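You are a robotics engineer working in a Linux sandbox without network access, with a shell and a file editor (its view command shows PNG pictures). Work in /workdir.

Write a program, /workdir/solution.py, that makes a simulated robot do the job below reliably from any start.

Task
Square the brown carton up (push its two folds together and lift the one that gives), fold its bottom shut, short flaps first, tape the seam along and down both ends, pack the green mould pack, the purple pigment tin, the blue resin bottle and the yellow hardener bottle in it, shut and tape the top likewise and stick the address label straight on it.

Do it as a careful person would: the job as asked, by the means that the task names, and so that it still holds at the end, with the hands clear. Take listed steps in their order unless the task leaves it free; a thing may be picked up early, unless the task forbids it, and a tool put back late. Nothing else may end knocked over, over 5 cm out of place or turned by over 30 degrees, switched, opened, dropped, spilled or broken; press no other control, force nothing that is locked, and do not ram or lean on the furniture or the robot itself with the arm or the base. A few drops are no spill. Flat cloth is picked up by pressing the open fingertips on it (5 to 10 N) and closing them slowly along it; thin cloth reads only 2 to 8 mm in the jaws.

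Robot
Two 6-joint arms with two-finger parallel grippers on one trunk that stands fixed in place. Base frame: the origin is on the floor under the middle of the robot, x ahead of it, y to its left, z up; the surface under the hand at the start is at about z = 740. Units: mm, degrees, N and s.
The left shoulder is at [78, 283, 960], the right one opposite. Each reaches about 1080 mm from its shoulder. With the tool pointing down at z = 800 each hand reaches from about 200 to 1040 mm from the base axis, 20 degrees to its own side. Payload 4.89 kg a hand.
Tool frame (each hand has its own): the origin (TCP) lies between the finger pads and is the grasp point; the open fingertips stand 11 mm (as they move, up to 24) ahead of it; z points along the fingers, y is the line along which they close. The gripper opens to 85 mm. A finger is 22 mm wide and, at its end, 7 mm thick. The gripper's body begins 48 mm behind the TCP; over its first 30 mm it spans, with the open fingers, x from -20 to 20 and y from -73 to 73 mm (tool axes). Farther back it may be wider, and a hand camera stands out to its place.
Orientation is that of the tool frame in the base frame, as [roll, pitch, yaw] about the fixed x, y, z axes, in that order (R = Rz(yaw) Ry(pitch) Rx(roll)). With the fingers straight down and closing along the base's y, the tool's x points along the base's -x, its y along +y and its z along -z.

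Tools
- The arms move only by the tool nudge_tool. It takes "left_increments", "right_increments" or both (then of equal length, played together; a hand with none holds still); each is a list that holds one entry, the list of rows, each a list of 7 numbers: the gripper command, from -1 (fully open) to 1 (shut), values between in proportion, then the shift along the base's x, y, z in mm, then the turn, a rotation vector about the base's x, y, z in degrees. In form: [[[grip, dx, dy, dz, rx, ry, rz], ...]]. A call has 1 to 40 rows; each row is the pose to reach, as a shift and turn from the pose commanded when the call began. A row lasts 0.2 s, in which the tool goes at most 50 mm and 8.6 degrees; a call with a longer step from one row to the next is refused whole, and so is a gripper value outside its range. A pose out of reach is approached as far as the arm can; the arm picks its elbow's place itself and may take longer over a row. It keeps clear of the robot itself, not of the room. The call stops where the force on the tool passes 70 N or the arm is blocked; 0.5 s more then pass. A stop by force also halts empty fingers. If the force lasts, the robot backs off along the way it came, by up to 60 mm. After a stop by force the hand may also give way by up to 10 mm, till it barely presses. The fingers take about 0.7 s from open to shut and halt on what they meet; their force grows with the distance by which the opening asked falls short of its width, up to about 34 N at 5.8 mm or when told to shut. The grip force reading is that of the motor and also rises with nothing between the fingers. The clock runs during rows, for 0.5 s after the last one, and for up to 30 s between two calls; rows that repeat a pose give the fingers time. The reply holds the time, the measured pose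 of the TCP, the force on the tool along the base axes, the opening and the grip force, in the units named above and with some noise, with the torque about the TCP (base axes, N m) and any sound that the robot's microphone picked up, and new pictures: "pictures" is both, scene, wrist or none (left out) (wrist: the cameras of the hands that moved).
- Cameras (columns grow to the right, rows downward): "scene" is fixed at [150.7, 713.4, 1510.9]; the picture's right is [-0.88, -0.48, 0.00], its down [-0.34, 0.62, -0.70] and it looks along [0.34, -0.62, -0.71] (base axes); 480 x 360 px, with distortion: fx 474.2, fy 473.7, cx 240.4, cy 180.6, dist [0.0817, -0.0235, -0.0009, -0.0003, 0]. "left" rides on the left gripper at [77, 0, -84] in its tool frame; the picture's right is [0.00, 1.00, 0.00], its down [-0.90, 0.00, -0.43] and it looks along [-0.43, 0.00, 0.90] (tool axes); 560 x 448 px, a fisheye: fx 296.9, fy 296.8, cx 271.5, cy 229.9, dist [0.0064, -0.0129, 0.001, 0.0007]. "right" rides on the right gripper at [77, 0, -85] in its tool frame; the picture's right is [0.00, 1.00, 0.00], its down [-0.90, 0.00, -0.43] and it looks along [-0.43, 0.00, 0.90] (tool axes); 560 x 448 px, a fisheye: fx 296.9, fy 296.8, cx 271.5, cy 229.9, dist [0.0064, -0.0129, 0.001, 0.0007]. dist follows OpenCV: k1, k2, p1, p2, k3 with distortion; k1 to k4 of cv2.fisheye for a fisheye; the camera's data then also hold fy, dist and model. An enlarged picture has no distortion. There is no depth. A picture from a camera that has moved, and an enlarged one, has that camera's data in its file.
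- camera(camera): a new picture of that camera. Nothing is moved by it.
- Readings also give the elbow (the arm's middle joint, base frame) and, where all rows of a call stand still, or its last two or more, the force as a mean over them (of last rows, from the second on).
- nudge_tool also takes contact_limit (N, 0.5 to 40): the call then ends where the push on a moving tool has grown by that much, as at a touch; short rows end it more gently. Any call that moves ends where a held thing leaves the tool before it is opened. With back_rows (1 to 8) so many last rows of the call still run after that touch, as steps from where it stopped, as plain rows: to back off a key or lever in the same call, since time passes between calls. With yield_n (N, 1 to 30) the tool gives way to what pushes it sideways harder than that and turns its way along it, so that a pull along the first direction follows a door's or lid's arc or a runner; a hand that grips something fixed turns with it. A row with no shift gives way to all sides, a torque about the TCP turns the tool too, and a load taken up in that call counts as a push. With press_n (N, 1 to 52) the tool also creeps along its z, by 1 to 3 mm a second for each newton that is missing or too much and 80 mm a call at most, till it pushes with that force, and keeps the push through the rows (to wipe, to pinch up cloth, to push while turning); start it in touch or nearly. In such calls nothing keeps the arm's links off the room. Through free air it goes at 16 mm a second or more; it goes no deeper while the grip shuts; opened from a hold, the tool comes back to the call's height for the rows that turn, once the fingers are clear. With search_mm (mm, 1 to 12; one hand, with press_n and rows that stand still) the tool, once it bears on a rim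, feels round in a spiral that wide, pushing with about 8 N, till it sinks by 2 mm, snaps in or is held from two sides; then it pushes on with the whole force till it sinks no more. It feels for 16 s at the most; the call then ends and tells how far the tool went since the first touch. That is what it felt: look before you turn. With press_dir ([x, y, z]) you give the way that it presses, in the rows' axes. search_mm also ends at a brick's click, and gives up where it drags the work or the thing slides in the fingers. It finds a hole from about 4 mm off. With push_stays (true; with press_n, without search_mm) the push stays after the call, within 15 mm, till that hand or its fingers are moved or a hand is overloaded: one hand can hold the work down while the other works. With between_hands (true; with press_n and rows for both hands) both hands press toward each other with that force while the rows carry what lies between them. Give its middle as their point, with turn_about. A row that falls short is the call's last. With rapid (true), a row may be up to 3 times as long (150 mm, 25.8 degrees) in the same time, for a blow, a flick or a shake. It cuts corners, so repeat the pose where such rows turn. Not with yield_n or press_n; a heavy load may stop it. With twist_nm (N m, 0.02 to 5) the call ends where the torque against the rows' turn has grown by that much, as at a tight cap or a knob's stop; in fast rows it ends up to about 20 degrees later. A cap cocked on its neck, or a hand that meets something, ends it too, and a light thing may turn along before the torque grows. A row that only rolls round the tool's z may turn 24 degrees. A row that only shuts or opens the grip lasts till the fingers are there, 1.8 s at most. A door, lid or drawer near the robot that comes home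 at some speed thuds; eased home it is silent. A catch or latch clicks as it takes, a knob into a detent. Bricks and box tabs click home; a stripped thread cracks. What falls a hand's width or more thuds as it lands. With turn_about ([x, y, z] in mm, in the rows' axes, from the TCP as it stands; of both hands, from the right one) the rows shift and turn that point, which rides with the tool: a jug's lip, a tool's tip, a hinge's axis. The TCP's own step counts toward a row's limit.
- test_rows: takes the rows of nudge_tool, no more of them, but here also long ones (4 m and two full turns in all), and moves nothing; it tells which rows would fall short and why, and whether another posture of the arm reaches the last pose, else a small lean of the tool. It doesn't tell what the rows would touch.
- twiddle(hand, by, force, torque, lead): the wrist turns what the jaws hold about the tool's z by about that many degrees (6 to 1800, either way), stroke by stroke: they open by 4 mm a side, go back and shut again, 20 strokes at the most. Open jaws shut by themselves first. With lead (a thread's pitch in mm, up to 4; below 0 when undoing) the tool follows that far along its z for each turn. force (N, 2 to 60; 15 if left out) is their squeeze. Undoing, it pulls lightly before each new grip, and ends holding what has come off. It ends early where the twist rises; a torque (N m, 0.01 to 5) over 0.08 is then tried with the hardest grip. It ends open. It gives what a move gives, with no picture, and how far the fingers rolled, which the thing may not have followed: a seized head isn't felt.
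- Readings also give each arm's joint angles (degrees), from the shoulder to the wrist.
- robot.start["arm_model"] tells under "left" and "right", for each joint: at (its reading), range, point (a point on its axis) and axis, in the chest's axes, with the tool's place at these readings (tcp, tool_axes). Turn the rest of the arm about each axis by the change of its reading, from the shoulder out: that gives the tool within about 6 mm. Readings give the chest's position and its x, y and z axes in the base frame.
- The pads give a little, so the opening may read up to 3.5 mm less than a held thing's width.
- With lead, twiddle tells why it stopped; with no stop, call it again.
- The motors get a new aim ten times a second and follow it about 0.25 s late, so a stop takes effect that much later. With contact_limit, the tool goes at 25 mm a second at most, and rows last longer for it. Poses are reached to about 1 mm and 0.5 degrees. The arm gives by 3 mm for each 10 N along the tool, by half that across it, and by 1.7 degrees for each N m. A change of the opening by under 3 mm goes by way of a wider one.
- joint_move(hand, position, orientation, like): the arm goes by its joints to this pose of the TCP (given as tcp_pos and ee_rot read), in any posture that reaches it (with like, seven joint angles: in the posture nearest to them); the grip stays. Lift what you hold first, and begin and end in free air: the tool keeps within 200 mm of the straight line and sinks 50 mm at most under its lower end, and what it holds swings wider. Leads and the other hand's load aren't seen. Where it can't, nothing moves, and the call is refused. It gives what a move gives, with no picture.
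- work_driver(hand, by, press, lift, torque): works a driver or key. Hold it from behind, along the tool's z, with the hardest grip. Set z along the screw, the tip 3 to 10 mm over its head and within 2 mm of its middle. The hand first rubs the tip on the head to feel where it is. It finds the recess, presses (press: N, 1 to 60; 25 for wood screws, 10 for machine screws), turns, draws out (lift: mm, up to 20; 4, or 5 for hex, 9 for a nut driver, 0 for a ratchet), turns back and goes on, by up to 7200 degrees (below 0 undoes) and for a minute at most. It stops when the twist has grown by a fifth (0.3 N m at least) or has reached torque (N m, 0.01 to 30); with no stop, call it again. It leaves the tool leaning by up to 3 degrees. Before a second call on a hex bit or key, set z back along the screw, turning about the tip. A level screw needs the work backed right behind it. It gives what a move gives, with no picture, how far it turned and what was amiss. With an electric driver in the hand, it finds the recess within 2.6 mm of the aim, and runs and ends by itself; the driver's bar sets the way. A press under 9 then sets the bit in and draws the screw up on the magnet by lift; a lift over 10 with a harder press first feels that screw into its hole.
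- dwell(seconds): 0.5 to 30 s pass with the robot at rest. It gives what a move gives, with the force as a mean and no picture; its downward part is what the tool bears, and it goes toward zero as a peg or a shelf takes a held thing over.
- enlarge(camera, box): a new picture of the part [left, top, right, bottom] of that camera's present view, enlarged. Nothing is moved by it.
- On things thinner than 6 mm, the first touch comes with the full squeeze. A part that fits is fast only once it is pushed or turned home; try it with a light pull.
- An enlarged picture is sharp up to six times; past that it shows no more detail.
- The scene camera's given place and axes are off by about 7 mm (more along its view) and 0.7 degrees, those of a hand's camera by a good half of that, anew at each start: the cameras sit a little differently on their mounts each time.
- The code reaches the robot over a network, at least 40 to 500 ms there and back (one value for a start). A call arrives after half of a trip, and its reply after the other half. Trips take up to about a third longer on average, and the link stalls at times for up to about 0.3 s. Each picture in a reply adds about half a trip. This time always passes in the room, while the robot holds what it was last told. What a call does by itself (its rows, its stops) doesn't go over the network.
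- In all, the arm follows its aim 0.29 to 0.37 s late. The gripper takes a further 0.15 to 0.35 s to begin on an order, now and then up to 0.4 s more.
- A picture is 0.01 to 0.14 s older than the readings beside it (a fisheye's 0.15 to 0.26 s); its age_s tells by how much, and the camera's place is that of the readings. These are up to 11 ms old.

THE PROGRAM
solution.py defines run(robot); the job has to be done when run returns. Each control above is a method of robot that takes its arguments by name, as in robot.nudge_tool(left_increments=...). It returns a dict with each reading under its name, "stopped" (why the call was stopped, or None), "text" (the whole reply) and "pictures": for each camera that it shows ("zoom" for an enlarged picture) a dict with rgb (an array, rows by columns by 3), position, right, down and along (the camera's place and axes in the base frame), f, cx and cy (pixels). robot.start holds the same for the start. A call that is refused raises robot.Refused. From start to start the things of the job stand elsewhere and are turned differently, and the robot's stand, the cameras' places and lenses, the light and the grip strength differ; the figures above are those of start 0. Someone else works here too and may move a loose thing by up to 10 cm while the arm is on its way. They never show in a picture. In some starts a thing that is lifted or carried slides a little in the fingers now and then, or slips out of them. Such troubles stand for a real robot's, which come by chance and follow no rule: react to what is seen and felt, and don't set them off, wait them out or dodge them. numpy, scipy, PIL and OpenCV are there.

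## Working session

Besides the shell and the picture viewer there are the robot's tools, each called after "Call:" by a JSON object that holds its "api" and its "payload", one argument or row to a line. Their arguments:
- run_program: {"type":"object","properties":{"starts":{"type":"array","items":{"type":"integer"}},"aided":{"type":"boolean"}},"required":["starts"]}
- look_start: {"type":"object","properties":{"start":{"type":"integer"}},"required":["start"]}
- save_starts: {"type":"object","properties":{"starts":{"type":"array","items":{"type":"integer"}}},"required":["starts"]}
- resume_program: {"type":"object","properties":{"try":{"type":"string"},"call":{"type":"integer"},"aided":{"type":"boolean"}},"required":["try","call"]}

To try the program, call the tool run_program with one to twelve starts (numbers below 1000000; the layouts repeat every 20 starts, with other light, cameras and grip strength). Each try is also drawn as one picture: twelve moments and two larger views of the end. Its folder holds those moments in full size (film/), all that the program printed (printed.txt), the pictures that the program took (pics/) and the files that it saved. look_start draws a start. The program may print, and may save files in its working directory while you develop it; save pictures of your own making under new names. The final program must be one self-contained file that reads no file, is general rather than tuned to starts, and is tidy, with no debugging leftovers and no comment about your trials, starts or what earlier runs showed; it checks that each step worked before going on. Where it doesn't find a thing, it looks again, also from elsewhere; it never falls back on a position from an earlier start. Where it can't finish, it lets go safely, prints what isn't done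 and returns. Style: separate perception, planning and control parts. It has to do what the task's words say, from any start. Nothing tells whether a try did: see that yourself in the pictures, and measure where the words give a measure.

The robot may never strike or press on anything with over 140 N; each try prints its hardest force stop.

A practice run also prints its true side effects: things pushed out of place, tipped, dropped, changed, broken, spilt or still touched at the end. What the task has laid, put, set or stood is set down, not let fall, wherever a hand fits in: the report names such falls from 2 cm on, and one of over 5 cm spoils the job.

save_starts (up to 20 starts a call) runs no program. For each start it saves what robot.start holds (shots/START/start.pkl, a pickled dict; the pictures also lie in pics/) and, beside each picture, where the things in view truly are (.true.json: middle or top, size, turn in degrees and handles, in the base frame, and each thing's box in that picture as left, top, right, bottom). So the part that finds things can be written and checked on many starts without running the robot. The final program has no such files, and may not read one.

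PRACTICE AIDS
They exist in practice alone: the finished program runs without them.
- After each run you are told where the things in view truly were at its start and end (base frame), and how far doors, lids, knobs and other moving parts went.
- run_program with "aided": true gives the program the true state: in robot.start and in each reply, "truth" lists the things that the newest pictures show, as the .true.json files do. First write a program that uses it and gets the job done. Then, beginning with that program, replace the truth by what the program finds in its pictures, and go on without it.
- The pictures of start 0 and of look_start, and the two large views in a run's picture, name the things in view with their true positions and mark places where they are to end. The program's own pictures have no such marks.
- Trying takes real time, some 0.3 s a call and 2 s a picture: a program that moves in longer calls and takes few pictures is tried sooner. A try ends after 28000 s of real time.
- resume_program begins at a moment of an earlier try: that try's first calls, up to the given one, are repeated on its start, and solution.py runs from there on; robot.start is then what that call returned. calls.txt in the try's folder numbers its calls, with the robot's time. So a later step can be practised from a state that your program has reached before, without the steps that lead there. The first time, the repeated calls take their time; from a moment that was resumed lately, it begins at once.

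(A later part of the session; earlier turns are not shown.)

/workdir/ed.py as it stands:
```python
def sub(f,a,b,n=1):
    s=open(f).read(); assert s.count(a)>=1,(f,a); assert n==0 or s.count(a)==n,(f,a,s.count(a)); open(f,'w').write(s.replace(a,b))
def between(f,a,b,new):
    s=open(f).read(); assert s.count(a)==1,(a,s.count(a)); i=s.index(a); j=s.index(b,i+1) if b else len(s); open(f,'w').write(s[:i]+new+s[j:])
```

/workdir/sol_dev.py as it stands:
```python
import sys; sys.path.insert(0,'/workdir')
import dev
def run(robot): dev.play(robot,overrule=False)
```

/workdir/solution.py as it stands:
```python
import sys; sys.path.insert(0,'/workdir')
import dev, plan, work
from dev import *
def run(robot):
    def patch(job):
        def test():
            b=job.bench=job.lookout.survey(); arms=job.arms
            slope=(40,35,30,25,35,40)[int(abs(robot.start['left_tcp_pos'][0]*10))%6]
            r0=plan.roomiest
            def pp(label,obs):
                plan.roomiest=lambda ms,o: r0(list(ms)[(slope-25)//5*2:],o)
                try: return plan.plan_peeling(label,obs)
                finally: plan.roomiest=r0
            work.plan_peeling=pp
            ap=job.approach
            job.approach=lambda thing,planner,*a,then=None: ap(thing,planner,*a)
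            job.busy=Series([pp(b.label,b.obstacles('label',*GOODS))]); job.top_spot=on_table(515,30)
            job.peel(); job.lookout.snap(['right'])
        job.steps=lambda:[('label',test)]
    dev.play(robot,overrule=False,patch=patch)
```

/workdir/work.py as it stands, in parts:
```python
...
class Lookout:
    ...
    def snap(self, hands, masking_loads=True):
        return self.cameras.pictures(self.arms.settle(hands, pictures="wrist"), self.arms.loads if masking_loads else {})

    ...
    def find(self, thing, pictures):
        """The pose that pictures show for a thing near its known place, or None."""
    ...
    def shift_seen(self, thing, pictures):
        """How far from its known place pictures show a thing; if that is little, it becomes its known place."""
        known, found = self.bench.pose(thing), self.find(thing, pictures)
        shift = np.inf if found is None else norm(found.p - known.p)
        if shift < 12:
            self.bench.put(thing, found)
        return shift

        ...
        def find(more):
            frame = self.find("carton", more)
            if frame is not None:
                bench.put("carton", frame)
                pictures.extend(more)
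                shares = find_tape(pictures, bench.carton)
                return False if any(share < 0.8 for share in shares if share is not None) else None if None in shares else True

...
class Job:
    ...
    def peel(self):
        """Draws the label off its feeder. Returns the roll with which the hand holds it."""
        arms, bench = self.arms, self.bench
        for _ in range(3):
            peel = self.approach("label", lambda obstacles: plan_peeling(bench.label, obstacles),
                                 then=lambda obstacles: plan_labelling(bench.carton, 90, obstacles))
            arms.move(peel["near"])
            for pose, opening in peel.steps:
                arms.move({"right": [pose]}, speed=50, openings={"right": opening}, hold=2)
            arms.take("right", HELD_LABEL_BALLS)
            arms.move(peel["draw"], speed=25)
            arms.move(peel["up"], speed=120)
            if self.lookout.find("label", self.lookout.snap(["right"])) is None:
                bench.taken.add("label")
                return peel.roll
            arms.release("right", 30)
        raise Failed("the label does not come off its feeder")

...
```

Call:
{"api": "run_program", "payload": {
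  "starts": [52,12,13,6,9,0],
  "aided": true
}}

```text
start 52: the program ran to its end; ended at 123 s after 47 calls; force stops 0; side effects: parcel label is still touched; parcel label does not stay where it was left; picture: runs/053_start52/film.png
truly, at the start (base frame, mm): brown carton middle [544.0, 123.0, 742.0], turned -108.0 degrees; green mould pack middle [430.0, -161.0, 761.0], turned 30.0 degrees; brown carton inside top [502.0, 137.0, 808.0], turned -108.0 degrees; purple pigment tin middle [315.0, -61.0, 756.0], turned -83.0 degrees; blue resin bottle middle [350.0, 60.0, 780.0], turned -162.0 degrees; yellow hardener bottle middle [573.0, -186.0, 775.0], turned -161.0 degrees; address label middle [663.0, -141.0, 815.0], turned -80.0 degrees; upper cottage storey middle [485.0, -258.0, 767.0], turned -110.0 degrees; brown carton left wall middle [553.0, 152.0, 748.0], turned to 2.0 degrees (shut 90.0, open 0.0); carton leaflet middle [818.0, 196.0, 873.0], turned -90.0 degrees; brown carton left top flap middle [629.0, 127.0, 748.0], turned to 0.0 degrees (shut 90.0, open 0.0); red cottage roof middle [582.0, -288.0, 771.0], turned -90.0 degrees; brown carton back top flap middle [583.0, -27.0, 750.0], turned to 0.0 degrees (shut 90.0, open 0.0); brown carton right wall middle [494.0, -29.0, 744.0], turned to 2.0 degrees (shut 90.0, open 0.0); brown carton left bottom flap middle [478.0, 177.0, 748.0], turned to 0.0 degrees (shut 90.0, open 0.0); brown carton back wall middle [503.0, 0.0, 750.0], turned to 178.0 degrees (shut 90.0, open 0.0)
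truly, at the end (base frame, mm): brown carton middle [544.0, 123.0, 742.0], turned -108.0 degrees; green mould pack middle [419.0, -163.0, 761.0], turned 30.0 degrees; brown carton inside top [502.0, 137.0, 808.0], turned -108.0 degrees; purple pigment tin middle [315.0, -61.0, 756.0], turned -83.0 degrees; blue resin bottle middle [350.0, 60.0, 780.0], turned -162.0 degrees; yellow hardener bottle middle [352.0, -127.0, 775.0], turned -161.0 degrees; address label middle [566.0, -155.0, 1007.0], turned -80.0 degrees; upper cottage storey middle [485.0, -258.0, 767.0], turned -110.0 degrees; red cottage roof middle [582.0, -288.0, 771.0], turned -90.0 degrees; brown carton right top flap middle [570.0, -54.0, 744.0], turned to -0.0 degrees (shut 90.0, open 0.0); brown carton back top flap middle [583.0, -27.0, 750.0], turned to 0.0 degrees (shut 90.0, open 0.0); label feeder middle [742.0, -127.0, 808.0], turned -80.0 degrees; brown carton right wall middle [494.0, -29.0, 744.0], turned to 2.0 degrees (shut 90.0, open 0.0); red tape gun middle [420.0, 328.0, 769.0], turned -3.0 degrees; brown carton back wall middle [503.0, 0.0, 750.0], turned to 178.0 degrees (shut 90.0, open 0.0); lower cottage storey middle [407.0, -303.0, 763.0], turned -75.0 degrees
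truly, parts that move: brown carton left wall turns from 90 (shut) to 0 (open) degrees: 2 at the start, 2 to 2 on the way, 2 at the end; brown carton left top flap turns from 90 (shut) to 0 (open) degrees: 0 at the start, 0 to 0 on the way, 0 at the end; brown carton back top flap turns from 90 (shut) to 0 (open) degrees: 0 at the start, 0 to 0 on the way, 0 at the end; brown carton right wall turns from 90 (shut) to 0 (open) degrees: 2 at the start, 2 to 2 on the way, 2 at the end; brown carton left bottom flap turns from 90 (shut) to 0 (open) degrees: 0 at the start, 0 to 0 on the way, 0 at the end; brown carton back wall turns from 90 (shut) to 0 (open) degrees: 178 at the start, 178 to 178 on the way, 178 at the end; light switch rocker turns from -7 (shut) to 7 (open) degrees: 7 at the start, 7 to 7 on the way, 7 at the end; brown carton front bottom flap turns from 90 (shut) to 0 (open) degrees: 0 at the start, 0 to 0 on the way, 0 at the end
ALL DONE
clock 92.4 calls 41

start 12: the program ran to its end; ended at 134 s after 49 calls; force stops 0; side effects: parcel label is still touched; picture: runs/053_start12/film.png
truly, at the start (base frame, mm): green mould pack middle [430.0, -161.0, 761.0], turned 30.0 degrees; brown carton inside top [502.0, 137.0, 808.0], turned -108.0 degrees; purple pigment tin middle [315.0, -61.0, 756.0], turned -83.0 degrees; blue resin bottle middle [350.0, 60.0, 780.0], turned -162.0 degrees; yellow hardener bottle middle [573.0, -186.0, 775.0], turned -161.0 degrees; address label middle [663.0, -141.0, 815.0], turned -80.0 degrees; red tape gun middle [420.0, 328.0, 769.0], turned -3.0 degrees; brown carton left wall middle [553.0, 152.0, 748.0], turned to 2.0 degrees (shut 90.0, open 0.0); brown carton left bottom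 flap middle [478.0, 177.0, 748.0], turned to 0.0 degrees (shut 90.0, open 0.0); upper cottage storey middle [485.0, -258.0, 767.0], turned -110.0 degrees; carton leaflet middle [818.0, 196.0, 873.0], turned -90.0 degrees; brown carton left top flap middle [629.0, 127.0, 748.0], turned to 0.0 degrees (shut 90.0, open 0.0); brown carton front bottom flap middle [464.0, 149.0, 742.0], turned to 0.0 degrees (shut 90.0, open 0.0); red cottage roof middle [582.0, -288.0, 771.0], turned -90.0 degrees; brown carton back top flap middle [583.0, -27.0, 750.0], turned to 0.0 degrees (shut 90.0, open 0.0); label feeder middle [742.0, -127.0, 808.0], turned -80.0 degrees
truly, at the end (base frame, mm): green mould pack middle [419.0, -163.0, 761.0], turned 30.0 degrees; brown carton inside top [502.0, 137.0, 808.0], turned -108.0 degrees; purple pigment tin middle [315.0, -61.0, 756.0], turned -83.0 degrees; blue resin bottle middle [350.0, 60.0, 780.0], turned -162.0 degrees; yellow hardener bottle middle [354.0, -125.0, 775.0], turned -161.0 degrees; address label middle [571.0, -158.0, 1007.0], turned -80.0 degrees; upper cottage storey middle [485.0, -258.0, 767.0], turned -110.0 degrees; red tape gun middle [420.0, 328.0, 769.0], turned -3.0 degrees; red cottage roof middle [582.0, -288.0, 771.0], turned -90.0 degrees; brown carton right top flap middle [570.0, -54.0, 744.0], turned to -0.0 degrees (shut 90.0, open 0.0); brown carton back top flap middle [583.0, -27.0, 750.0], turned to 0.0 degrees (shut 90.0, open 0.0); brown carton right wall middle [494.0, -29.0, 744.0], turned to 2.0 degrees (shut 90.0, open 0.0); label feeder middle [742.0, -127.0, 808.0], turned -80.0 degrees; brown carton back wall middle [503.0, 0.0, 750.0], turned to 178.0 degrees (shut 90.0, open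 0.0); lower cottage storey middle [407.0, -303.0, 763.0], turned -75.0 degrees; brown carton right bottom flap middle [418.0, -4.0, 744.0], turned to -0.0 degrees (shut 90.0, open 0.0)
truly, parts that move: brown carton left wall turns from 90 (shut) to 0 (open) degrees: 2 at the start, 2 to 2 on the way, 2 at the end; brown carton left bottom flap turns from 90 (shut) to 0 (open) degrees: 0 at the start, 0 to 0 on the way, 0 at the end; brown carton left top flap turns from 90 (shut) to 0 (open) degrees: 0 at the start, 0 to 0 on the way, 0 at the end; brown carton front bottom flap turns from 90 (shut) to 0 (open) degrees: 0 at the start, 0 to 0 on the way, 0 at the end; brown carton back top flap turns from 90 (shut) to 0 (open) degrees: 0 at the start, 0 to 0 on the way, 0 at the end; brown carton back wall turns from 90 (shut) to 0 (open) degrees: 178 at the start, 178 to 178 on the way, 178 at the end; light switch rocker turns from -7 (shut) to 7 (open) degrees: 7 at the start, 7 to 7 on the way, 7 at the end; brown carton front top flap turns from 90 (shut) to 0 (open) degrees: 0 at the start, 0 to 0 on the way, 0 at the end
ALL DONE
clock 103.8 calls 43

start 13: the program ran to its end; ended at 96 s after 37 calls; force stops 0; side effects: parcel label is still touched; picture: runs/053_start13/film.png
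truly, at the start (base frame, mm): brown carton middle [522.0, 211.0, 742.0], turned -84.0 degrees; green mould pack middle [367.0, -32.0, 761.0], turned -60.0 degrees; brown carton inside top [478.0, 206.0, 808.0], turned -84.0 degrees; purple pigment tin middle [537.0, -66.0, 756.0], turned 101.0 degrees; blue resin bottle middle [347.0, 164.0, 780.0], turned -3.0 degrees; yellow hardener bottle middle [350.0, 107.0, 775.0], turned -133.0 degrees; address label middle [676.0, -18.0, 815.0], turned -119.0 degrees; red tape gun middle [558.0, 433.0, 769.0], turned 5.0 degrees; label feeder middle [746.0, -56.0, 808.0], turned -119.0 degrees; upper cottage storey middle [535.0, -158.0, 767.0], turned -110.0 degrees; brown carton back top flap middle [619.0, 90.0, 750.0], turned to 0.0 degrees (shut 90.0, open 0.0); brown carton back wall middle [535.0, 82.0, 750.0], turned to 178.0 degrees (shut 90.0, open 0.0); red cottage roof middle [632.0, -188.0, 771.0], turned -90.0 degrees; brown carton back bottom flap middle [452.0, 73.0, 750.0], turned to 0.0 degrees (shut 90.0, open 0.0); lower cottage storey middle [457.0, -203.0, 763.0], turned -75.0 degrees; red turret top middle [382.0, -143.0, 754.0], turned -90.0 degrees
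truly, at the end (base frame, mm): brown carton middle [522.0, 211.0, 742.0], turned -84.0 degrees; green mould pack middle [367.0, -32.0, 761.0], turned -60.0 degrees; brown carton inside top [478.0, 206.0, 808.0], turned -84.0 degrees; purple pigment tin middle [537.0, -66.0, 756.0], turned 101.0 degrees; blue resin bottle middle [347.0, 164.0, 780.0], turned -3.0 degrees; yellow hardener bottle middle [350.0, 107.0, 775.0], turned -133.0 degrees; address label middle [739.0, -133.0, 1019.0], turned 86.0 degrees; label feeder middle [746.0, -56.0, 808.0], turned -119.0 degrees; red cottage roof middle [632.0, -188.0, 771.0], turned -90.0 degrees; brown carton back top flap middle [619.0, 90.0, 750.0], turned to 0.0 degrees (shut 90.0, open 0.0); brown carton right top flap middle [618.0, 60.0, 744.0], turned to -0.0 degrees (shut 90.0, open 0.0); upper cottage storey middle [535.0, -158.0, 767.0], turned -110.0 degrees; carton leaflet middle [843.0, 279.0, 873.0], turned -90.0 degrees; brown carton back wall middle [535.0, 82.0, 750.0], turned to 178.0 degrees (shut 90.0, open 0.0); brown carton front top flap middle [606.0, 219.0, 742.0], turned to 0.0 degrees (shut 90.0, open 0.0); brown carton right wall middle [538.0, 51.0, 744.0], turned to 2.0 degrees (shut 90.0, open 0.0)
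truly, parts that move: brown carton back top flap turns from 90 (shut) to 0 (open) degrees: 0 at the start, 0 to 0 on the way, 0 at the end; brown carton back wall turns from 90 (shut) to 0 (open) degrees: 178 at the start, 178 to 178 on the way, 178 at the end; brown carton back bottom flap turns from 90 (shut) to 0 (open) degrees: 0 at the start, 0 to 0 on the way, 0 at the end; brown carton left bottom flap turns from 90 (shut) to 0 (open) degrees: 0 at the start, 0 to 0 on the way, 0 at the end; brown carton front bottom flap turns from 90 (shut) to 0 (open) degrees: 0 at the start, 0 to 0 on the way, 0 at the end; brown carton left wall turns from 90 (shut) to 0 (open) degrees: 2 at the start, 2 to 2 on the way, 2 at the end; light switch rocker turns from -7 (shut) to 7 (open) degrees: 7 at the start, 7 to 7 on the way, 7 at the end; brown carton left top flap turns from 90 (shut) to 0 (open) degrees: 0 at the start, 0 to 0 on the way, 0 at the end
FAILED label Failed('no picture shows the label')
clock 89.2 calls 35

start 6: the program ran to its end; ended at 102 s after 33 calls; force stops 0; side effects: none; picture: runs/053_start6/film.png
truly, at the start (base frame, mm): brown carton middle [452.0, -28.0, 742.0], turned -125.0 degrees; green mould pack middle [574.0, -193.0, 761.0], turned 1.0 degrees; brown carton inside top [416.0, -2.0, 808.0], turned -125.0 degrees; purple pigment tin middle [245.0, -230.0, 756.0], turned 162.0 degrees; blue resin bottle middle [595.0, 67.0, 780.0], turned -66.0 degrees; yellow hardener bottle middle [242.0, 0.0, 775.0], turned 55.0 degrees; address label middle [616.0, -237.0, 815.0], turned -79.0 degrees; red cottage roof middle [532.0, -338.0, 771.0], turned -90.0 degrees; label feeder middle [695.0, -222.0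, 808.0], turned -79.0 degrees; upper cottage storey middle [435.0, -308.0, 767.0], turned -110.0 degrees; carton leaflet middle [767.0, 128.0, 873.0], turned -92.0 degrees; garden leaflet middle [726.0, -538.0, 873.0], turned -90.0 degrees; brown carton left wall middle [470.0, -3.0, 748.0], turned to 2.0 degrees (shut 90.0, open 0.0); red tape gun middle [388.0, 258.0, 769.0], turned -1.0 degrees; brown carton left bottom flap middle [404.0, 43.0, 748.0], turned to 0.0 degrees (shut 90.0, open 0.0); lower cottage storey middle [357.0, -353.0, 763.0], turned -75.0 degrees
truly, at the end (base frame, mm): brown carton middle [452.0, -28.0, 742.0], turned -125.0 degrees; green mould pack middle [575.0, -192.0, 761.0], turned 0.0 degrees; brown carton inside top [416.0, -2.0, 808.0], turned -125.0 degrees; purple pigment tin middle [245.0, -230.0, 756.0], turned 162.0 degrees; blue resin bottle middle [595.0, 67.0, 780.0], turned -66.0 degrees; yellow hardener bottle middle [242.0, 0.0, 775.0], turned 55.0 degrees; address label middle [541.0, -255.0, 740.0], turned -81.0 degrees; upper cottage storey middle [435.0, -309.0, 767.0], turned -109.0 degrees; red cottage roof middle [532.0, -338.0, 771.0], turned -90.0 degrees; brown carton back top flap middle [446.0, -182.0, 750.0], turned to 0.0 degrees (shut 90.0, open 0.0); brown carton right top flap middle [425.0, -205.0, 744.0], turned to -0.0 degrees (shut 90.0, open 0.0); lower cottage storey middle [357.0, -353.0, 763.0], turned -75.0 degrees; label feeder middle [695.0, -222.0, 808.0], turned -79.0 degrees; brown carton back wall middle [377.0, -134.0, 750.0], turned to 178.0 degrees (shut 90.0, open 0.0); brown carton right wall middle [360.0, -159.0, 744.0], turned to 2.0 degrees (shut 90.0, open 0.0); brown carton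 front top flap middle [521.0, -76.0, 742.0], turned to 0.0 degrees (shut 90.0, open 0.0)
truly, parts that move: brown carton left wall turns from 90 (shut) to 0 (open) degrees: 2 at the start, 2 to 2 on the way, 2 at the end; brown carton left bottom flap turns from 90 (shut) to 0 (open) degrees: 0 at the start, 0 to 0 on the way, 0 at the end; light switch rocker turns from -7 (shut) to 7 (open) degrees: 7 at the start, 7 to 7 on the way, 7 at the end; brown carton back top flap turns from 90 (shut) to 0 (open) degrees: 0 at the start, 0 to 0 on the way, 0 at the end; brown carton back wall turns from 90 (shut) to 0 (open) degrees: 178 at the start, 178 to 178 on the way, 178 at the end; brown carton right bottom flap turns from 90 (shut) to 0 (open) degrees: -0 at the start, -0 to -0 on the way, -0 at the end; door lever turns from 0 (shut) to 40 (open) degrees: -0 at the start, -0 to -0 on the way, -0 at the end; brown carton front top flap turns from 90 (shut) to 0 (open) degrees: 0 at the start, 0 to 0 on the way, 0 at the end
ALL DONE
clock 69.4 calls 27

start 9: the program ran to its end; ended at 100 s after 33 calls; force stops 0; side effects: none; picture: runs/053_start9/film.png
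truly, at the start (base frame, mm): brown carton middle [401.0, 133.0, 742.0], turned -125.0 degrees; green mould pack middle [342.0, -155.0, 761.0], turned 23.0 degrees; brown carton inside top [364.0, 159.0, 808.0], turned -125.0 degrees; purple pigment tin middle [227.0, -192.0, 756.0], turned -87.0 degrees; blue resin bottle middle [565.0, 61.0, 780.0], turned 60.0 degrees; yellow hardener bottle middle [471.0, -91.0, 775.0], turned -114.0 degrees; address label middle [561.0, -178.0, 815.0], turned -77.0 degrees; red tape gun middle [411.0, 333.0, 769.0], turned 0.0 degrees; label feeder middle [639.0, -160.0, 808.0], turned -77.0 degrees; carton leaflet middle [744.0, 185.0, 873.0], turned -81.0 degrees; red cottage roof middle [532.0, -288.0, 771.0], turned -90.0 degrees; brown carton left wall middle [418.0, 158.0, 748.0], turned to 2.0 degrees (shut 90.0, open 0.0); upper cottage storey middle [435.0, -258.0, 767.0], turned -110.0 degrees; brown carton left bottom flap middle [352.0, 203.0, 748.0], turned to 0.0 degrees (shut 90.0, open 0.0); brown carton left top flap middle [483.0, 112.0, 748.0], turned to 0.0 degrees (shut 90.0, open 0.0); brown carton front bottom flap middle [332.0, 181.0, 742.0], turned to 0.0 degrees (shut 90.0, open 0.0)
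truly, at the end (base frame, mm): brown carton middle [401.0, 133.0, 742.0], turned -125.0 degrees; green mould pack middle [342.0, -155.0, 761.0], turned 23.0 degrees; brown carton inside top [364.0, 159.0, 808.0], turned -125.0 degrees; purple pigment tin middle [227.0, -192.0, 756.0], turned -87.0 degrees; blue resin bottle middle [565.0, 61.0, 780.0], turned 60.0 degrees; yellow hardener bottle middle [471.0, -91.0, 775.0], turned -114.0 degrees; address label middle [488.0, -195.0, 746.0], turned -77.0 degrees; upper cottage storey middle [435.0, -258.0, 767.0], turned -110.0 degrees; lower cottage storey middle [357.0, -303.0, 763.0], turned -75.0 degrees; red cottage roof middle [532.0, -288.0, 771.0], turned -90.0 degrees; label feeder middle [639.0, -160.0, 808.0], turned -77.0 degrees; red turret top middle [282.0, -243.0, 754.0], turned -90.0 degrees; red tape gun middle [411.0, 333.0, 769.0], turned 0.0 degrees; brown carton right top flap middle [375.0, -44.0, 744.0], turned to -0.0 degrees (shut 90.0, open 0.0); brown carton back top flap middle [396.0, -21.0, 750.0], turned to 0.0 degrees (shut 90.0, open 0.0); battery tea light middle [272.0, -323.0, 757.0], turned -90.0 degrees
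truly, parts that move: brown carton left wall turns from 90 (shut) to 0 (open) degrees: 2 at the start, 2 to 2 on the way, 2 at the end; brown carton left bottom flap turns from 90 (shut) to 0 (open) degrees: 0 at the start, 0 to 0 on the way, 0 at the end; brown carton left top flap turns from 90 (shut) to 0 (open) degrees: 0 at the start, 0 to 0 on the way, 0 at the end; brown carton front bottom flap turns from 90 (shut) to 0 (open) degrees: 0 at the start, 0 to 0 on the way, 0 at the end; light switch rocker turns from -7 (shut) to 7 (open) degrees: 7 at the start, 7 to 7 on the way, 7 at the end; brown carton back top flap turns from 90 (shut) to 0 (open) degrees: 0 at the start, 0 to 0 on the way, 0 at the end; brown carton front top flap turns from 90 (shut) to 0 (open) degrees: 0 at the start, 0 to 0 on the way, 0 at the end; brown carton right top flap turns from 90 (shut) to 0 (open) degrees: -0 at the start, -0 to -0 on the way, -0 at the end
ALL DONE
clock 68.6 calls 27

start 0: the program ran to its end; ended at 119 s after 47 calls; force stops 0; side effects: parcel label is still touched; picture: runs/053_start0/film.png
truly, at the start (base frame, mm): brown carton middle [426.0, 125.0, 742.0], turned -96.0 degrees; green mould pack middle [290.0, -169.0, 761.0], turned -87.0 degrees; brown carton inside top [381.0, 129.0, 808.0], turned -96.0 degrees; purple pigment tin middle [265.0, -101.0, 756.0], turned 173.0 degrees; blue resin bottle middle [419.0, -162.0, 780.0], turned -58.0 degrees; yellow hardener bottle middle [590.0, -5.0, 775.0], turned -137.0 degrees; address label middle [568.0, -120.0, 815.0], turned -90.0 degrees; label feeder middle [648.0, -119.0, 808.0], turned -90.0 degrees; red cottage roof middle [532.0, -288.0, 771.0],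 turned -90.0 degrees; carton leaflet middle [737.0, 196.0, 873.0], turned -88.0 degrees; upper cottage storey middle [435.0, -258.0, 767.0], turned -110.0 degrees; red tape gun middle [464.0, 329.0, 769.0], turned -2.0 degrees; brown carton right top flap middle [490.0, -42.0, 744.0], turned to -0.0 degrees (shut 90.0, open 0.0); brown carton back top flap middle [497.0, -12.0, 750.0], turned to 0.0 degrees (shut 90.0, open 0.0); lower cottage storey middle [357.0, -303.0, 763.0], turned -75.0 degrees; door lever middle [922.0, 611.0, 1021.0], turned to -0.0 degrees (shut 0.0, open 40.0)
truly, at the end (base frame, mm): brown carton middle [426.0, 125.0, 742.0], turned -96.0 degrees; green mould pack middle [290.0, -169.0, 761.0], turned -87.0 degrees; brown carton inside top [381.0, 130.0, 808.0], turned -96.0 degrees; purple pigment tin middle [265.0, -101.0, 756.0], turned 173.0 degrees; blue resin bottle middle [379.0, -200.0, 780.0], turned 31.0 degrees; yellow hardener bottle middle [590.0, -5.0, 775.0], turned -137.0 degrees; address label middle [473.0, -117.0, 1007.0], turned -87.0 degrees; brown carton right top flap middle [490.0, -42.0, 744.0], turned to 0.1 degrees (shut 90.0, open 0.0); brown carton right wall middle [410.0, -34.0, 744.0], turned to 2.0 degrees (shut 90.0, open 0.0); upper cottage storey middle [435.0, -258.0, 767.0], turned -110.0 degrees; brown carton back wall middle [413.0, -4.0, 750.0], turned to 178.0 degrees (shut 90.0, open 0.0); brown carton back top flap middle [497.0, -12.0, 750.0], turned to 0.4 degrees (shut 90.0, open 0.0); red tape gun middle [464.0, 329.0, 769.0], turned -2.0 degrees; label feeder middle [648.0, -119.0, 808.0], turned -90.0 degrees; brown carton right bottom flap middle [331.0, -26.0, 744.0], turned to -0.0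 degrees (shut 90.0, open 0.0); brown carton back bottom flap middle [330.0, 4.0, 750.0], turned to 0.0 degrees (shut 90.0, open 0.0)
truly, parts that move: brown carton right top flap turns from 90 (shut) to 0 (open) degrees: -0 at the start, -0 to 0.1 on the way, 0.1 at the end; brown carton back top flap turns from 90 (shut) to 0 (open) degrees: 0 at the start, 0 to 0.5 on the way, 0.4 at the end; door lever turns from 0 (shut) to 40 (open) degrees: -0 at the start, -0 to -0 on the way, -0 at the end; brown carton left wall turns from 90 (shut) to 0 (open) degrees: 2 at the start, 2 to 2 on the way, 2 at the end; brown carton left bottom flap turns from 90 (shut) to 0 (open) degrees: 0 at the start, 0 to 0 on the way, 0 at the end; brown carton left top flap turns from 90 (shut) to 0 (open) degrees: 0 at the start, 0 to 0 on the way, 0 at the end; light switch rocker turns from -7 (shut) to 7 (open) degrees: 7 at the start, 7 to 7 on the way, 7 at the end; brown carton front top flap turns from 90 (shut) to 0 (open) degrees: 0 at the start, 0 to 0 on the way, 0 at the end
ALL DONE
clock 88.4 calls 41
```

```bash
cd /workdir; for r in 52 12 13 6 9 0; do echo == $r; grep "peel:\|moved address\|find label\|approached label\|FAILED" runs/053_start$r/log.txt | sed -E 's/test\.//; s/ +/ /g' | cut -c1-150 | tail -16; done
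```

```text
== 52
 find label got-true [-0.7 -1.2] 0.4 | known-true [ 0.5 -1.3] -0.3 | got-known [-1.2 0.1] 0.7 0.1s
 approached label margin 30
30 t73 peel:755 r[ 587 -156 832]e[ 0.3 -0.6 -0.2] F[-0.2 0.7 -0.1] o51.0 
31 t75 peel:757 r[ 627 -148 833]e[0.7 0.7 0.3] F[ 0.2 0. -0.3] o51.0 
32 t77 peel:757 r[ 622 -149 836]e[0.4 0. 0. ] F[-1.4 0.2 0.2] o42.4 
33 t78 peel:757 r[ 620 -150 840]e[0.9 0.4 1.1] F[ 0.1 -0.1 0. ] o34.5 
34 t80 peel:757 r[ 617 -149 842]e[0.4 0.9 0.9] F[ 0. -0.1 -0.1] o25.6 
35 t81 peel:757 r[ 615 -150 843]e[0.3 0.6 0.5] F[-0.3 0.1 -0.3] o17.4 
36 t83 peel:757 r[ 614 -151 844]e[0.5 0.1 1.1] F[ 0.1 0.2 -0.1] o8.7 
37 t84 peel:757 r[ 614 -150 844]e[0.4 1. 0.8] F[ 0.2 0. -0.2] o0.4 
38 t88 peel:759 r[ 550 -161 848]e[1. 0.6 1.1] F[0.5 1.1 0.6] o0.4 
39 t90 peel:760 r[ 540 -163 970]e[-0.1 0.1 1.6] F[0.1 0.2 0.4] o0.4 
 ** moved address label [663.0, -141.0, 815.0] -> [579.0, -155.0, 929.0] yaw -80.0 -80.0 tilt 48
 find label got-true None | known-true None | got-known None 0.0s
== 12
 find label got-true [-1.2 1.2] 0.7 | known-true [-0.4 2.3] 0.0 | got-known [-0.8 -1.1] 0.7 0.1s
 approached label margin 30
32 t84 peel:755 r[ 586 -152 833]e[-0.3 -0.1 0.3] F[0.2 0. 0.8] o51.3 
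33 t86 peel:757 r[ 626 -144 833]e[0.3 0.7 0.2] F[ 0.1 0. -0.1] o51.3 
34 t88 peel:757 r[ 622 -145 836]e[ 0.4 0.6 -0.5] F[ 0. -0.1 0.1] o42.7 
35 t89 peel:757 r[ 618 -146 839]e[ 0. 0.8 -0.1] F[-0.4 -0.3 0.3] o34.3 
36 t91 peel:757 r[ 616 -146 841]e[-0.1 0.5 0. ] F[-0. 0. 0.] o25.1 
37 t92 peel:757 r[ 614 -147 843]e[-0.3 0.5 0.4] F[-0.1 -0.1 -0.2] o17.2 
38 t94 peel:757 r[ 613 -148 843]e[-0.2 -0.1 -0.4] F[ 0. -0. 0.] o8.9 
39 t96 peel:757 r[ 613 -148 843]e[ 0.5 0. -0.6] F[2. 0.7 0.2] o0.4 
40 t99 peel:759 r[ 549 -159 846]e[ 0.4 -0. -0.1] F[0.7 0.1 0.1] o0.4 
41 t102 peel:760 r[ 538 -160 969]e[-0.9 0.4 0.4] F[-0.7 0. -0.1] o0.4 
 ** moved address label [663.0, -141.0, 815.0] -> [580.0, -155.0, 926.0] yaw -80.0 -80.0 tilt 48
 find label got-true None | known-true None | got-known None 0.0s
== 13
21 t58 peel:757 r[628 8 839]e[-1.1 0.6 -1.1] F[-0.1 -0.2 0.1] o15.3 
22 t60 peel:757 r[628 8 840]e[-0.9 0. -0.5] F[ 0.2 -0.1 -0.4] o9.1 
23 t62 peel:757 r[628 7 841]e[-0.2 -0.5 0.3] F[ 2.5 -0.9 3.1] o0.4 
24 t66 peel:759 r[571 40 843]e[-0.3 1.3 -0.8] F[0.3 0.5 0. ] o0.4 
25 t68 peel:760 r[563 45 964]e[-0.1 0.8 -0.9] F[ 0.5 0. -0.3] o0.4 
 ** moved address label [676.0, -18.0, 815.0] -> [604.0, 24.0, 925.0] yaw -119.0 -119.0 tilt 44
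 find label got-true None | known-true None | got-known [100.3 116.1] 18.3 0.1s
 ** moved address label [604.0, 24.0, 925.0] -> [607.0, 21.0, 824.0] yaw -119.0 -119.0 tilt 81
 find label got-true None | known-true [ 67.7 -39. ] 0.0 | got-known None 0.0s
 ** moved address label [607.0, 21.0, 824.0] -> [661.0, -150.0, 937.0] yaw -119.0 53.0 tilt 121
 find label got-true None | known-true None | got-known None 0.1s
 ** moved address label [661.0, -150.0, 937.0] -> [793.0, -78.0, 937.0] yaw 53.0 122.0 tilt 121
 find label got-true None | known-true None | got-known None 0.0s
 ** moved address label [793.0, -78.0, 937.0] -> [737.0, -134.0, 940.0] yaw 122.0 86.0 tilt 121
 find label got-true None | known-true None | got-known None 0.1s
FAILED label Failed('no picture shows the label') Traceback (most recent call last):
== 6
 find label got-true [ 0.1 -0.3] 0.4 | known-true [0.6 0.1] -0.3 | got-known [-0.5 -0.3] 0.7 0.1s
 approached label margin 16
16 t50 peel:755 r[ 540 -250 833]e[-0.8 1.7 0.9] F[ 0.4 0.2 -0.4] o51.2 
17 t52 peel:757 r[ 580 -242 833]e[0.4 2.2 0.6] F[ 0.3 -0.3 -0.3] o51.2 
18 t54 peel:757 r[ 575 -243 836]e[-0.5 1.6 -0.3] F[-0.2 0.1 -0.1] o42.4 
19 t55 peel:757 r[ 571 -245 839]e[-0.8 0.7 0. ] F[-0.4 -0.2 0.3] o34.6 
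20 t56 peel:757 r[ 569 -245 841]e[-0.6 1.2 -0.1] F[-0.3 -0.2 0.1] o24.9 
21 t58 peel:757 r[ 568 -245 842]e[-0.1 1.1 -0.3] F[0.1 0.1 0. ] o17.3 
22 t59 peel:757 r[ 567 -244 843]e[-0.6 1.8 0.1] F[-0.2 -0.4 0.1] o8.8 
23 t61 peel:757 r[ 567 -245 842]e[ 0.4 1.1 -1.1] F[ 1.5 -0.1 -0.1] o0.3 
24 t65 peel:759 r[ 504 -257 847]e[1.4 1.5 0.3] F[-0.4 0.4 0.1] o0.3 
25 t67 peel:760 r[ 492 -259 967]e[-1.2 0.8 -1.7] F[-0.1 0.5 0.1] o0.3 
 ** moved address label [616.0, -237.0, 815.0] -> [533.0, -252.0, 926.0] yaw -79.0 -79.0 tilt 48
 find label got-true None | known-true None | got-known None 0.0s
== 9
 find label got-true [-1.2 1.5] 0.0 | known-true [-0.8 1.8] 0.0 | got-known [-0.4 -0.4] 0.0 0.1s
 approached label margin 11
16 t50 peel:755 r[ 485 -192 833]e[0.3 1.5 0.9] F[-0.4 -0.5 -0.2] o51.2 
17 t52 peel:757 r[ 524 -184 833]e[0.1 0.5 0.1] F[ 0.4 -0.1 -0.3] o51.2 
18 t54 peel:757 r[ 519 -186 837]e[ 0.2 -0.3 0.4] F[ 0.1 -0.2 0.1] o42.5 
19 t55 peel:757 r[ 516 -186 839]e[0.5 0.4 0.3] F[-0.4 -0.3 -0.1] o34.1 
20 t56 peel:757 r[ 514 -187 841]e[ 0.5 -0.1 0.3] F[-0.3 -0.3 0. ] o25.4 
21 t58 peel:757 r[ 512 -187 842]e[-0.3 0.3 0. ] F[-0.2 -0.1 0.1] o17.2 
22 t59 peel:757 r[ 512 -187 844]e[0.6 0.5 0.3] F[0. 0.4 0. ] o8.7 
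23 t61 peel:757 r[ 511 -188 843]e[ 0.3 0. -0.2] F[ 1.6 -2.5 -0.2] o0.5 
24 t65 peel:759 r[ 448 -203 846]e[ 0.5 -1.2 0. ] F[-0.6 0.4 -0.1] o0.5 
25 t66 peel:760 r[ 439 -205 968]e[ 0.9 -0.3 -0.7] F[ 0.8 0. -0.4] o0.5 
 ** moved address label [561.0, -178.0, 815.0] -> [481.0, -197.0, 926.0] yaw -77.0 -77.0 tilt 48
 find label got-true None | known-true None | got-known None 0.0s
== 0
 find label got-true [-0.2 -0.5] 0.7 | known-true [-0.2 1.7] 0.3 | got-known [ 0.1 -2.3] 0.4 0.1s
 approached label margin 30
30 t71 peel:755 r[ 490 -118 833]e[-0.1 0.4 0.7] F[ 0. -0.9 0.6] o51.4 
31 t73 peel:757 r[ 531 -119 832]e[ 0.4 -0.1 -0.2] F[ 0.2 -0. 0.2] o51.4 
32 t74 peel:757 r[ 526 -119 837]e[ 0.3 -0.2 0.3] F[ 0.2 -0.1 0.1] o42.2 
33 t75 peel:757 r[ 522 -118 840]e[-0.3 0.3 0.4] F[-3.8 -1.1 0.2] o34.0 
34 t77 peel:757 r[ 521 -118 841]e[ 0.7 0.5 -0.1] F[-0.1 -0.1 -0.2] o25.8 
35 t78 peel:757 r[ 519 -118 843]e[0.8 0.5 0.2] F[-0. 0.1 -0.2] o16.4 
36 t79 peel:757 r[ 518 -119 843]e[ 0.5 -0.1 -0.2] F[-0.5 -0.3 -0. ] o8.9 
37 t81 peel:757 r[ 518 -118 844]e[0.5 0.9 0.4] F[-0.1 0.2 -0. ] o0.5 
38 t85 peel:759 r[ 452 -118 847]e[-0.1 0.7 0.1] F[ 0.6 -0.1 -0.2] o0.5 
39 t86 peel:760 r[ 441 -119 968]e[-1.3 0.2 -0.2] F[-1.2 0.5 -0.1] o0.5 
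 ** moved address label [568.0, -120.0, 815.0] -> [481.0, -121.0, 928.0] yaw -90.0 -89.0 tilt 48
 find label got-true None | known-true None | got-known None 0.0s
```

```bash
cd /workdir; cp sol_dev.py solution.py; cat > e1.py <<'E'
from ed import *
sub('work.py','''            if self.lookout.find("label", self.lookout.snap(["right"])) is None:
''','''            if self.lookout.shift_seen("label", self.lookout.snap(["right"])) > 25:
''')
E
python3 e1.py; awk '/===== 9/{f=1} f' runs/052_start51/log.txt | grep -v "place_carton\|   truth\|settle" | sed -E 's/ +/ /g' | cut -c1-200 | head -70; sed -n '/^class Clutter/,/^def /p' eyes.py
```

```text
===== 9 pack the blue resin bottle after call 250
251 t604 go_to.go_to.travel.<genexpr>:127 r[ 818 -214 934]e[1.1 1.5 0.3] F[ 0. 0.4 -0.3] o54.2 
 ** moved fir tree [872.0, -409.0, 773.0] -> [921.0, -455.0, 773.0] yaw -45.0 -45.0 tilt 0
 find blue resin bottle got-true [ 0.2 -0.2] 0.0 | known-true [ 1. -0.8] 0.0 | got-known [-0.8 0.5] 0.0 0.0s
 approached blue resin bottle margin 24
253 t606 pack.stow.grasp:481 r[ 810 -214 848]e[ 0.2 -0.6 -0.8] F[0.1 0.4 0.2] o54.2 
 ** moved fir tree [921.0, -455.0, 773.0] -> [872.0, -409.0, 773.0] yaw -45.0 -45.0 tilt 0
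 ** moved fir tree [872.0, -409.0, 773.0] -> [921.0, -455.0, 773.0] yaw -45.0 -45.0 tilt 0
 find blue resin bottle got-true [ 0.8 -0.5] 0.0 | known-true [ 1. -0.8] 0.0 | got-known [-0.2 0.2] 0.0 0.0s
255 t610 pack.stow.grasp:481 r[ 804 -212 804]e[ 0. -0.3 -1. ] F[-0.4 -0.6 -0.7] o54.2 
256 t612 pack.stow.grasp.grip:411 r[ 804 -212 804]e[ 0. -0.4 -0.7] F[ 0. 0.2 -0.1] o37.5 
257 t614 pack.stow.transfer:493 r[ 816 -214 934] F[-0.4 0.6 -0.3] o0.0 STOP stopped in row 5 (right hand): the held thing left the tool; the comma 
258 t616 pack.stow.transfer.rise:454 r[ 816 -214 958]e[ 0.2 -0.1 -1.5] F[ 0.1 0.8 -0.1] o0.0 
259 t620 take_looks.go_to.travel.<genexpr>:127 l[820 -83 976]e[ 2.7 -1.9 0.7] F[ 0.6 -0.3 0.4] o85.0 r[ 743 -318 979]e[0.6 0.4 0.6] F[ 0.1 0.8 -0.1] o85.3 
 ** moved blue resin bottle [798.0, -210.0, 780.0] -> [805.0, -216.0, 780.0] yaw 6.0 14.0 tilt 0
 ** moved fir tree [921.0, -455.0, 773.0] -> [872.0, -409.0, 773.0] yaw -45.0 -45.0 tilt 0
 anywhere blue resin bottle (array([ 806. , -214.5, 780. ]), 'axis', array([ 0., 0., 10.]), 'yaw 0') true [[805.0, -216.0, 780.0], 14.0, 0]
261 t626 go_to.go_to.travel.<genexpr>:127 l[ 480 330 1100]e[-0.4 0.2 0.1] F[0.1 0.5 0. ] o85.0 r[563 61 994]e[-0.8 0.9 -2.3] F[ 0.4 -0.5 -0.2] o48.6 
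 find carton got-true [ 1.3 -0.1] 0.2 | known-true [-0.7 -0.1] -0.5 | got-known [2. 0.] 0.6 0.2s
 find green mould pack got-true [2.5 1.1] 0.8 | known-true [ 4.2 -0.4] 0.9 | got-known [-1.7 1.5] -0.1 0.0s
 find purple pigment tin got-true [ 1.1 -0.3] -0.0 | known-true [ 2.1 -0.5] 0.0 | got-known [-1. 0.2] -0.0 0.0s
 inside [] green[ -1.1 -35.4 -25.8] t4 purple[-55.6 11.9 -29.8] t0
263 t634 go_to.go_to.travel.<genexpr>:127 r[ 790 -206 934]e[ 0.3 -0.9 -0.3] F[-0.5 -0.4 1.3] o54.1 
 find blue resin bottle got-true [ 1.5 -0.7] 0.0 | known-true [1. 1.5] 0.0 | got-known [ 0.5 -2.2] 0.0 0.0s
 approached blue resin bottle margin 22
265 t637 pack.stow.grasp:481 r[ 798 -208 848]e[ 2.3 0.4 -1. ] F[-0.5 1. 0.3] o54.1 
 find blue resin bottle got-true [ 1. -0.7] 0.0 | known-true [1. 1.5] 0.0 | got-known [ 0. -2.2] 0.0 0.0s
267 t640 pack.stow.grasp:481 r[ 802 -214 806]e[ 0.4 -1.4 1. ] F[0.2 0.2 0.1] o54.1 
268 t643 pack.stow.grasp.grip:411 r[ 802 -213 806]e[ 0.4 -1.3 1.2] F[-0.1 -0.1 0.2] o36.7 
269 t644 pack.stow.transfer:493 r[ 789 -204 934]e[-1. 1.1 0.3] F[0.3 0. 0. ] o0.0 
270 t645 pack.stow.transfer.rise:454 r[ 789 -204 935] F[-0.4 -0.1 -0.2] o0.0 STOP stopped in row 1 (right hand): the held thing left the tool; the comma 
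271 t647 pack.stow.transfer.rise:454 r[ 788 -205 960]e[-2.1 0.5 -0.5] F[-0.3 -0.3 0.4] o0.0 
272 t652 take_looks.go_to.travel.<genexpr>:127 l[792 -72 978]e[0.3 0.3 3.1] F[-0.3 -0.8 0.4] o85.0 r[ 717 -309 978]e[-0.3 0.7 -0.5] F[0. 0.8 0. ] o84.9 
 ** moved blue resin bottle [805.0, -216.0, 780.0] -> [745.0, -245.0, 759.0] yaw 14.0 -56.0 tilt 90
 anywhere blue resin bottle (array([ 745.6, -244.8, 759. ]), 'axis', array([-8.1, -5.9, 0. ]), 'yaw 126') true [[745.0, -245.0, 759.0], -56.0, 90]
274 t659 go_to.go_to.travel.<genexpr>:127 l[ 477 332 1100]e[-3.3 1.6 -0.3] F[-0.5 -0.3 0.2] o85.0 r[565 59 997]e[-0.4 -0.8 0.8] F[-0.7 0.1 -0.1] o48.3 
 find carton got-true [ 0.5 -0.1] 0.0 | known-true [ 1.3 -0.1] 0.2 | got-known [-0.8 0. ] -0.1 0.2s
 find green mould pack got-true [2.5 0.6] 0.9 | known-true [1.7 1.1] 0.7 | got-known [ 0.8 -0.5] 0.3 0.0s
 find purple pigment tin got-true [ 0.9 -0.4] 0.0 | known-true [ 0.4 -0.2] 0.0 | got-known [ 0.5 -0.2] 0.0 0.0s
 inside [] green[ -1.1 -35.4 -25.8] t4 purple[-55.6 11.9 -29.8] t0
FAILED pack the blue resin bottle Failed('there is no room for the hands at the blue resin bottle') Traceback (most recent call last):
 File "/workdir/dev.py", line 108, in play
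 try: step()
 ~~~~^^
 File "/workdir/work.py", line 517, in pack
 self.park(item, self.busy)
 ~~~~~~~~~^^^^^^^^^^^^^^^^^
 File "/workdir/work.py", line 469, in park
 pick = self.grasp(item, lambda obstacles: plan_parking_pick(item, bench.goods[item], obstacles), item.width, item, *leaving)
 File "/workdir/work.py", line 406, in grasp
 pick = self.approach(thing, planner, *leaving, then=then)
 File "/workdir/dev.py", line 94, in approach
 m=ap(s,thing,*a,**k); log(' approached',thing,'margin %.0f'%m.margin); return m
 File "/workdir/work.py", line 391, in approach
 motion = self.make_room(thing, planner, *leaving, then=then)
 File "/workdir/work.py", line 382, in make_room
 require(series.margin > -SLACK, f"there is no room for the hands at the {thing}")
 ~~~~~~~^^^^^^^^^^^^^^^^^^^^^^^^^^^^^^^^^^^^^^^^^^^^^^^^^^^^^^^^^^^^^^^^^^^^^^^^^^
 File "/workdir/base.py", line 32, in require
 raise Failed(complaint)
base.Failed: there is no room for the hands at the blue resin bottle

277 t671 let_go.rise:107 l[ 477 331 1100]e[-1.6 0.8 -0.3] F[ 0.7 0.1 -0.5] o85.0 r[ 566 57 1060]e[ 0.5 -1.5 0.1] F[-0.2 0.2 -0.3] o48.3 
class Clutter:
    """The other things on the craft mat, as one low obstacle."""

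    top = TABLE + 66

    def __init__(self, pictures, known):
        self.view = Mosaic(pictures, TABLE + 2)
        mat = ndimage.binary_opening(self.view.colour("mat") > 0.4, iterations=4)
        parts, count = ndimage.label(mat)
        mat &= (np.bincount(parts.ravel()) > 1200)[parts]
        self.mat = self.view.grid[mat]
        inside = np.zeros(mat.shape, np.uint8)
        if mat.any():
            cv2.fillConvexPoly(inside, cv2.convexHull(np.argwhere(mat)[:, ::-1].astype(np.int32)), 1)
        taken = inside.astype(bool) & (self.view.colour("mat") < 0.3) & (self.view.colour("wood") * ~ndimage.binary_erosion(inside, iterations=8) < 0.5)
        for block in known:
            taken &= block.distance(self.view.grid * (1, 1, 0) + block.frame.p[2] * Z) > 6
        taken = ndimage.binary_opening(taken, iterations=5)
        self.free = (ndimage.distance_transform_edt(~taken) * self.view.step - 2 if taken.any() else np.full(mat.shape, 500)).astype(np.float32)

    def distance(self, points):
        pixels = np.clip(self.view.project(points), 0, np.array(self.free.shape[::-1]) - 1)
        aside, above = sample(self.free, pixels), points[..., 2] - self.top
        return np.hypot(np.maximum(aside, 0), np.maximum(above, 0)) + np.minimum(np.maximum(aside, above), 0)


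def find_bench(pictures):
```

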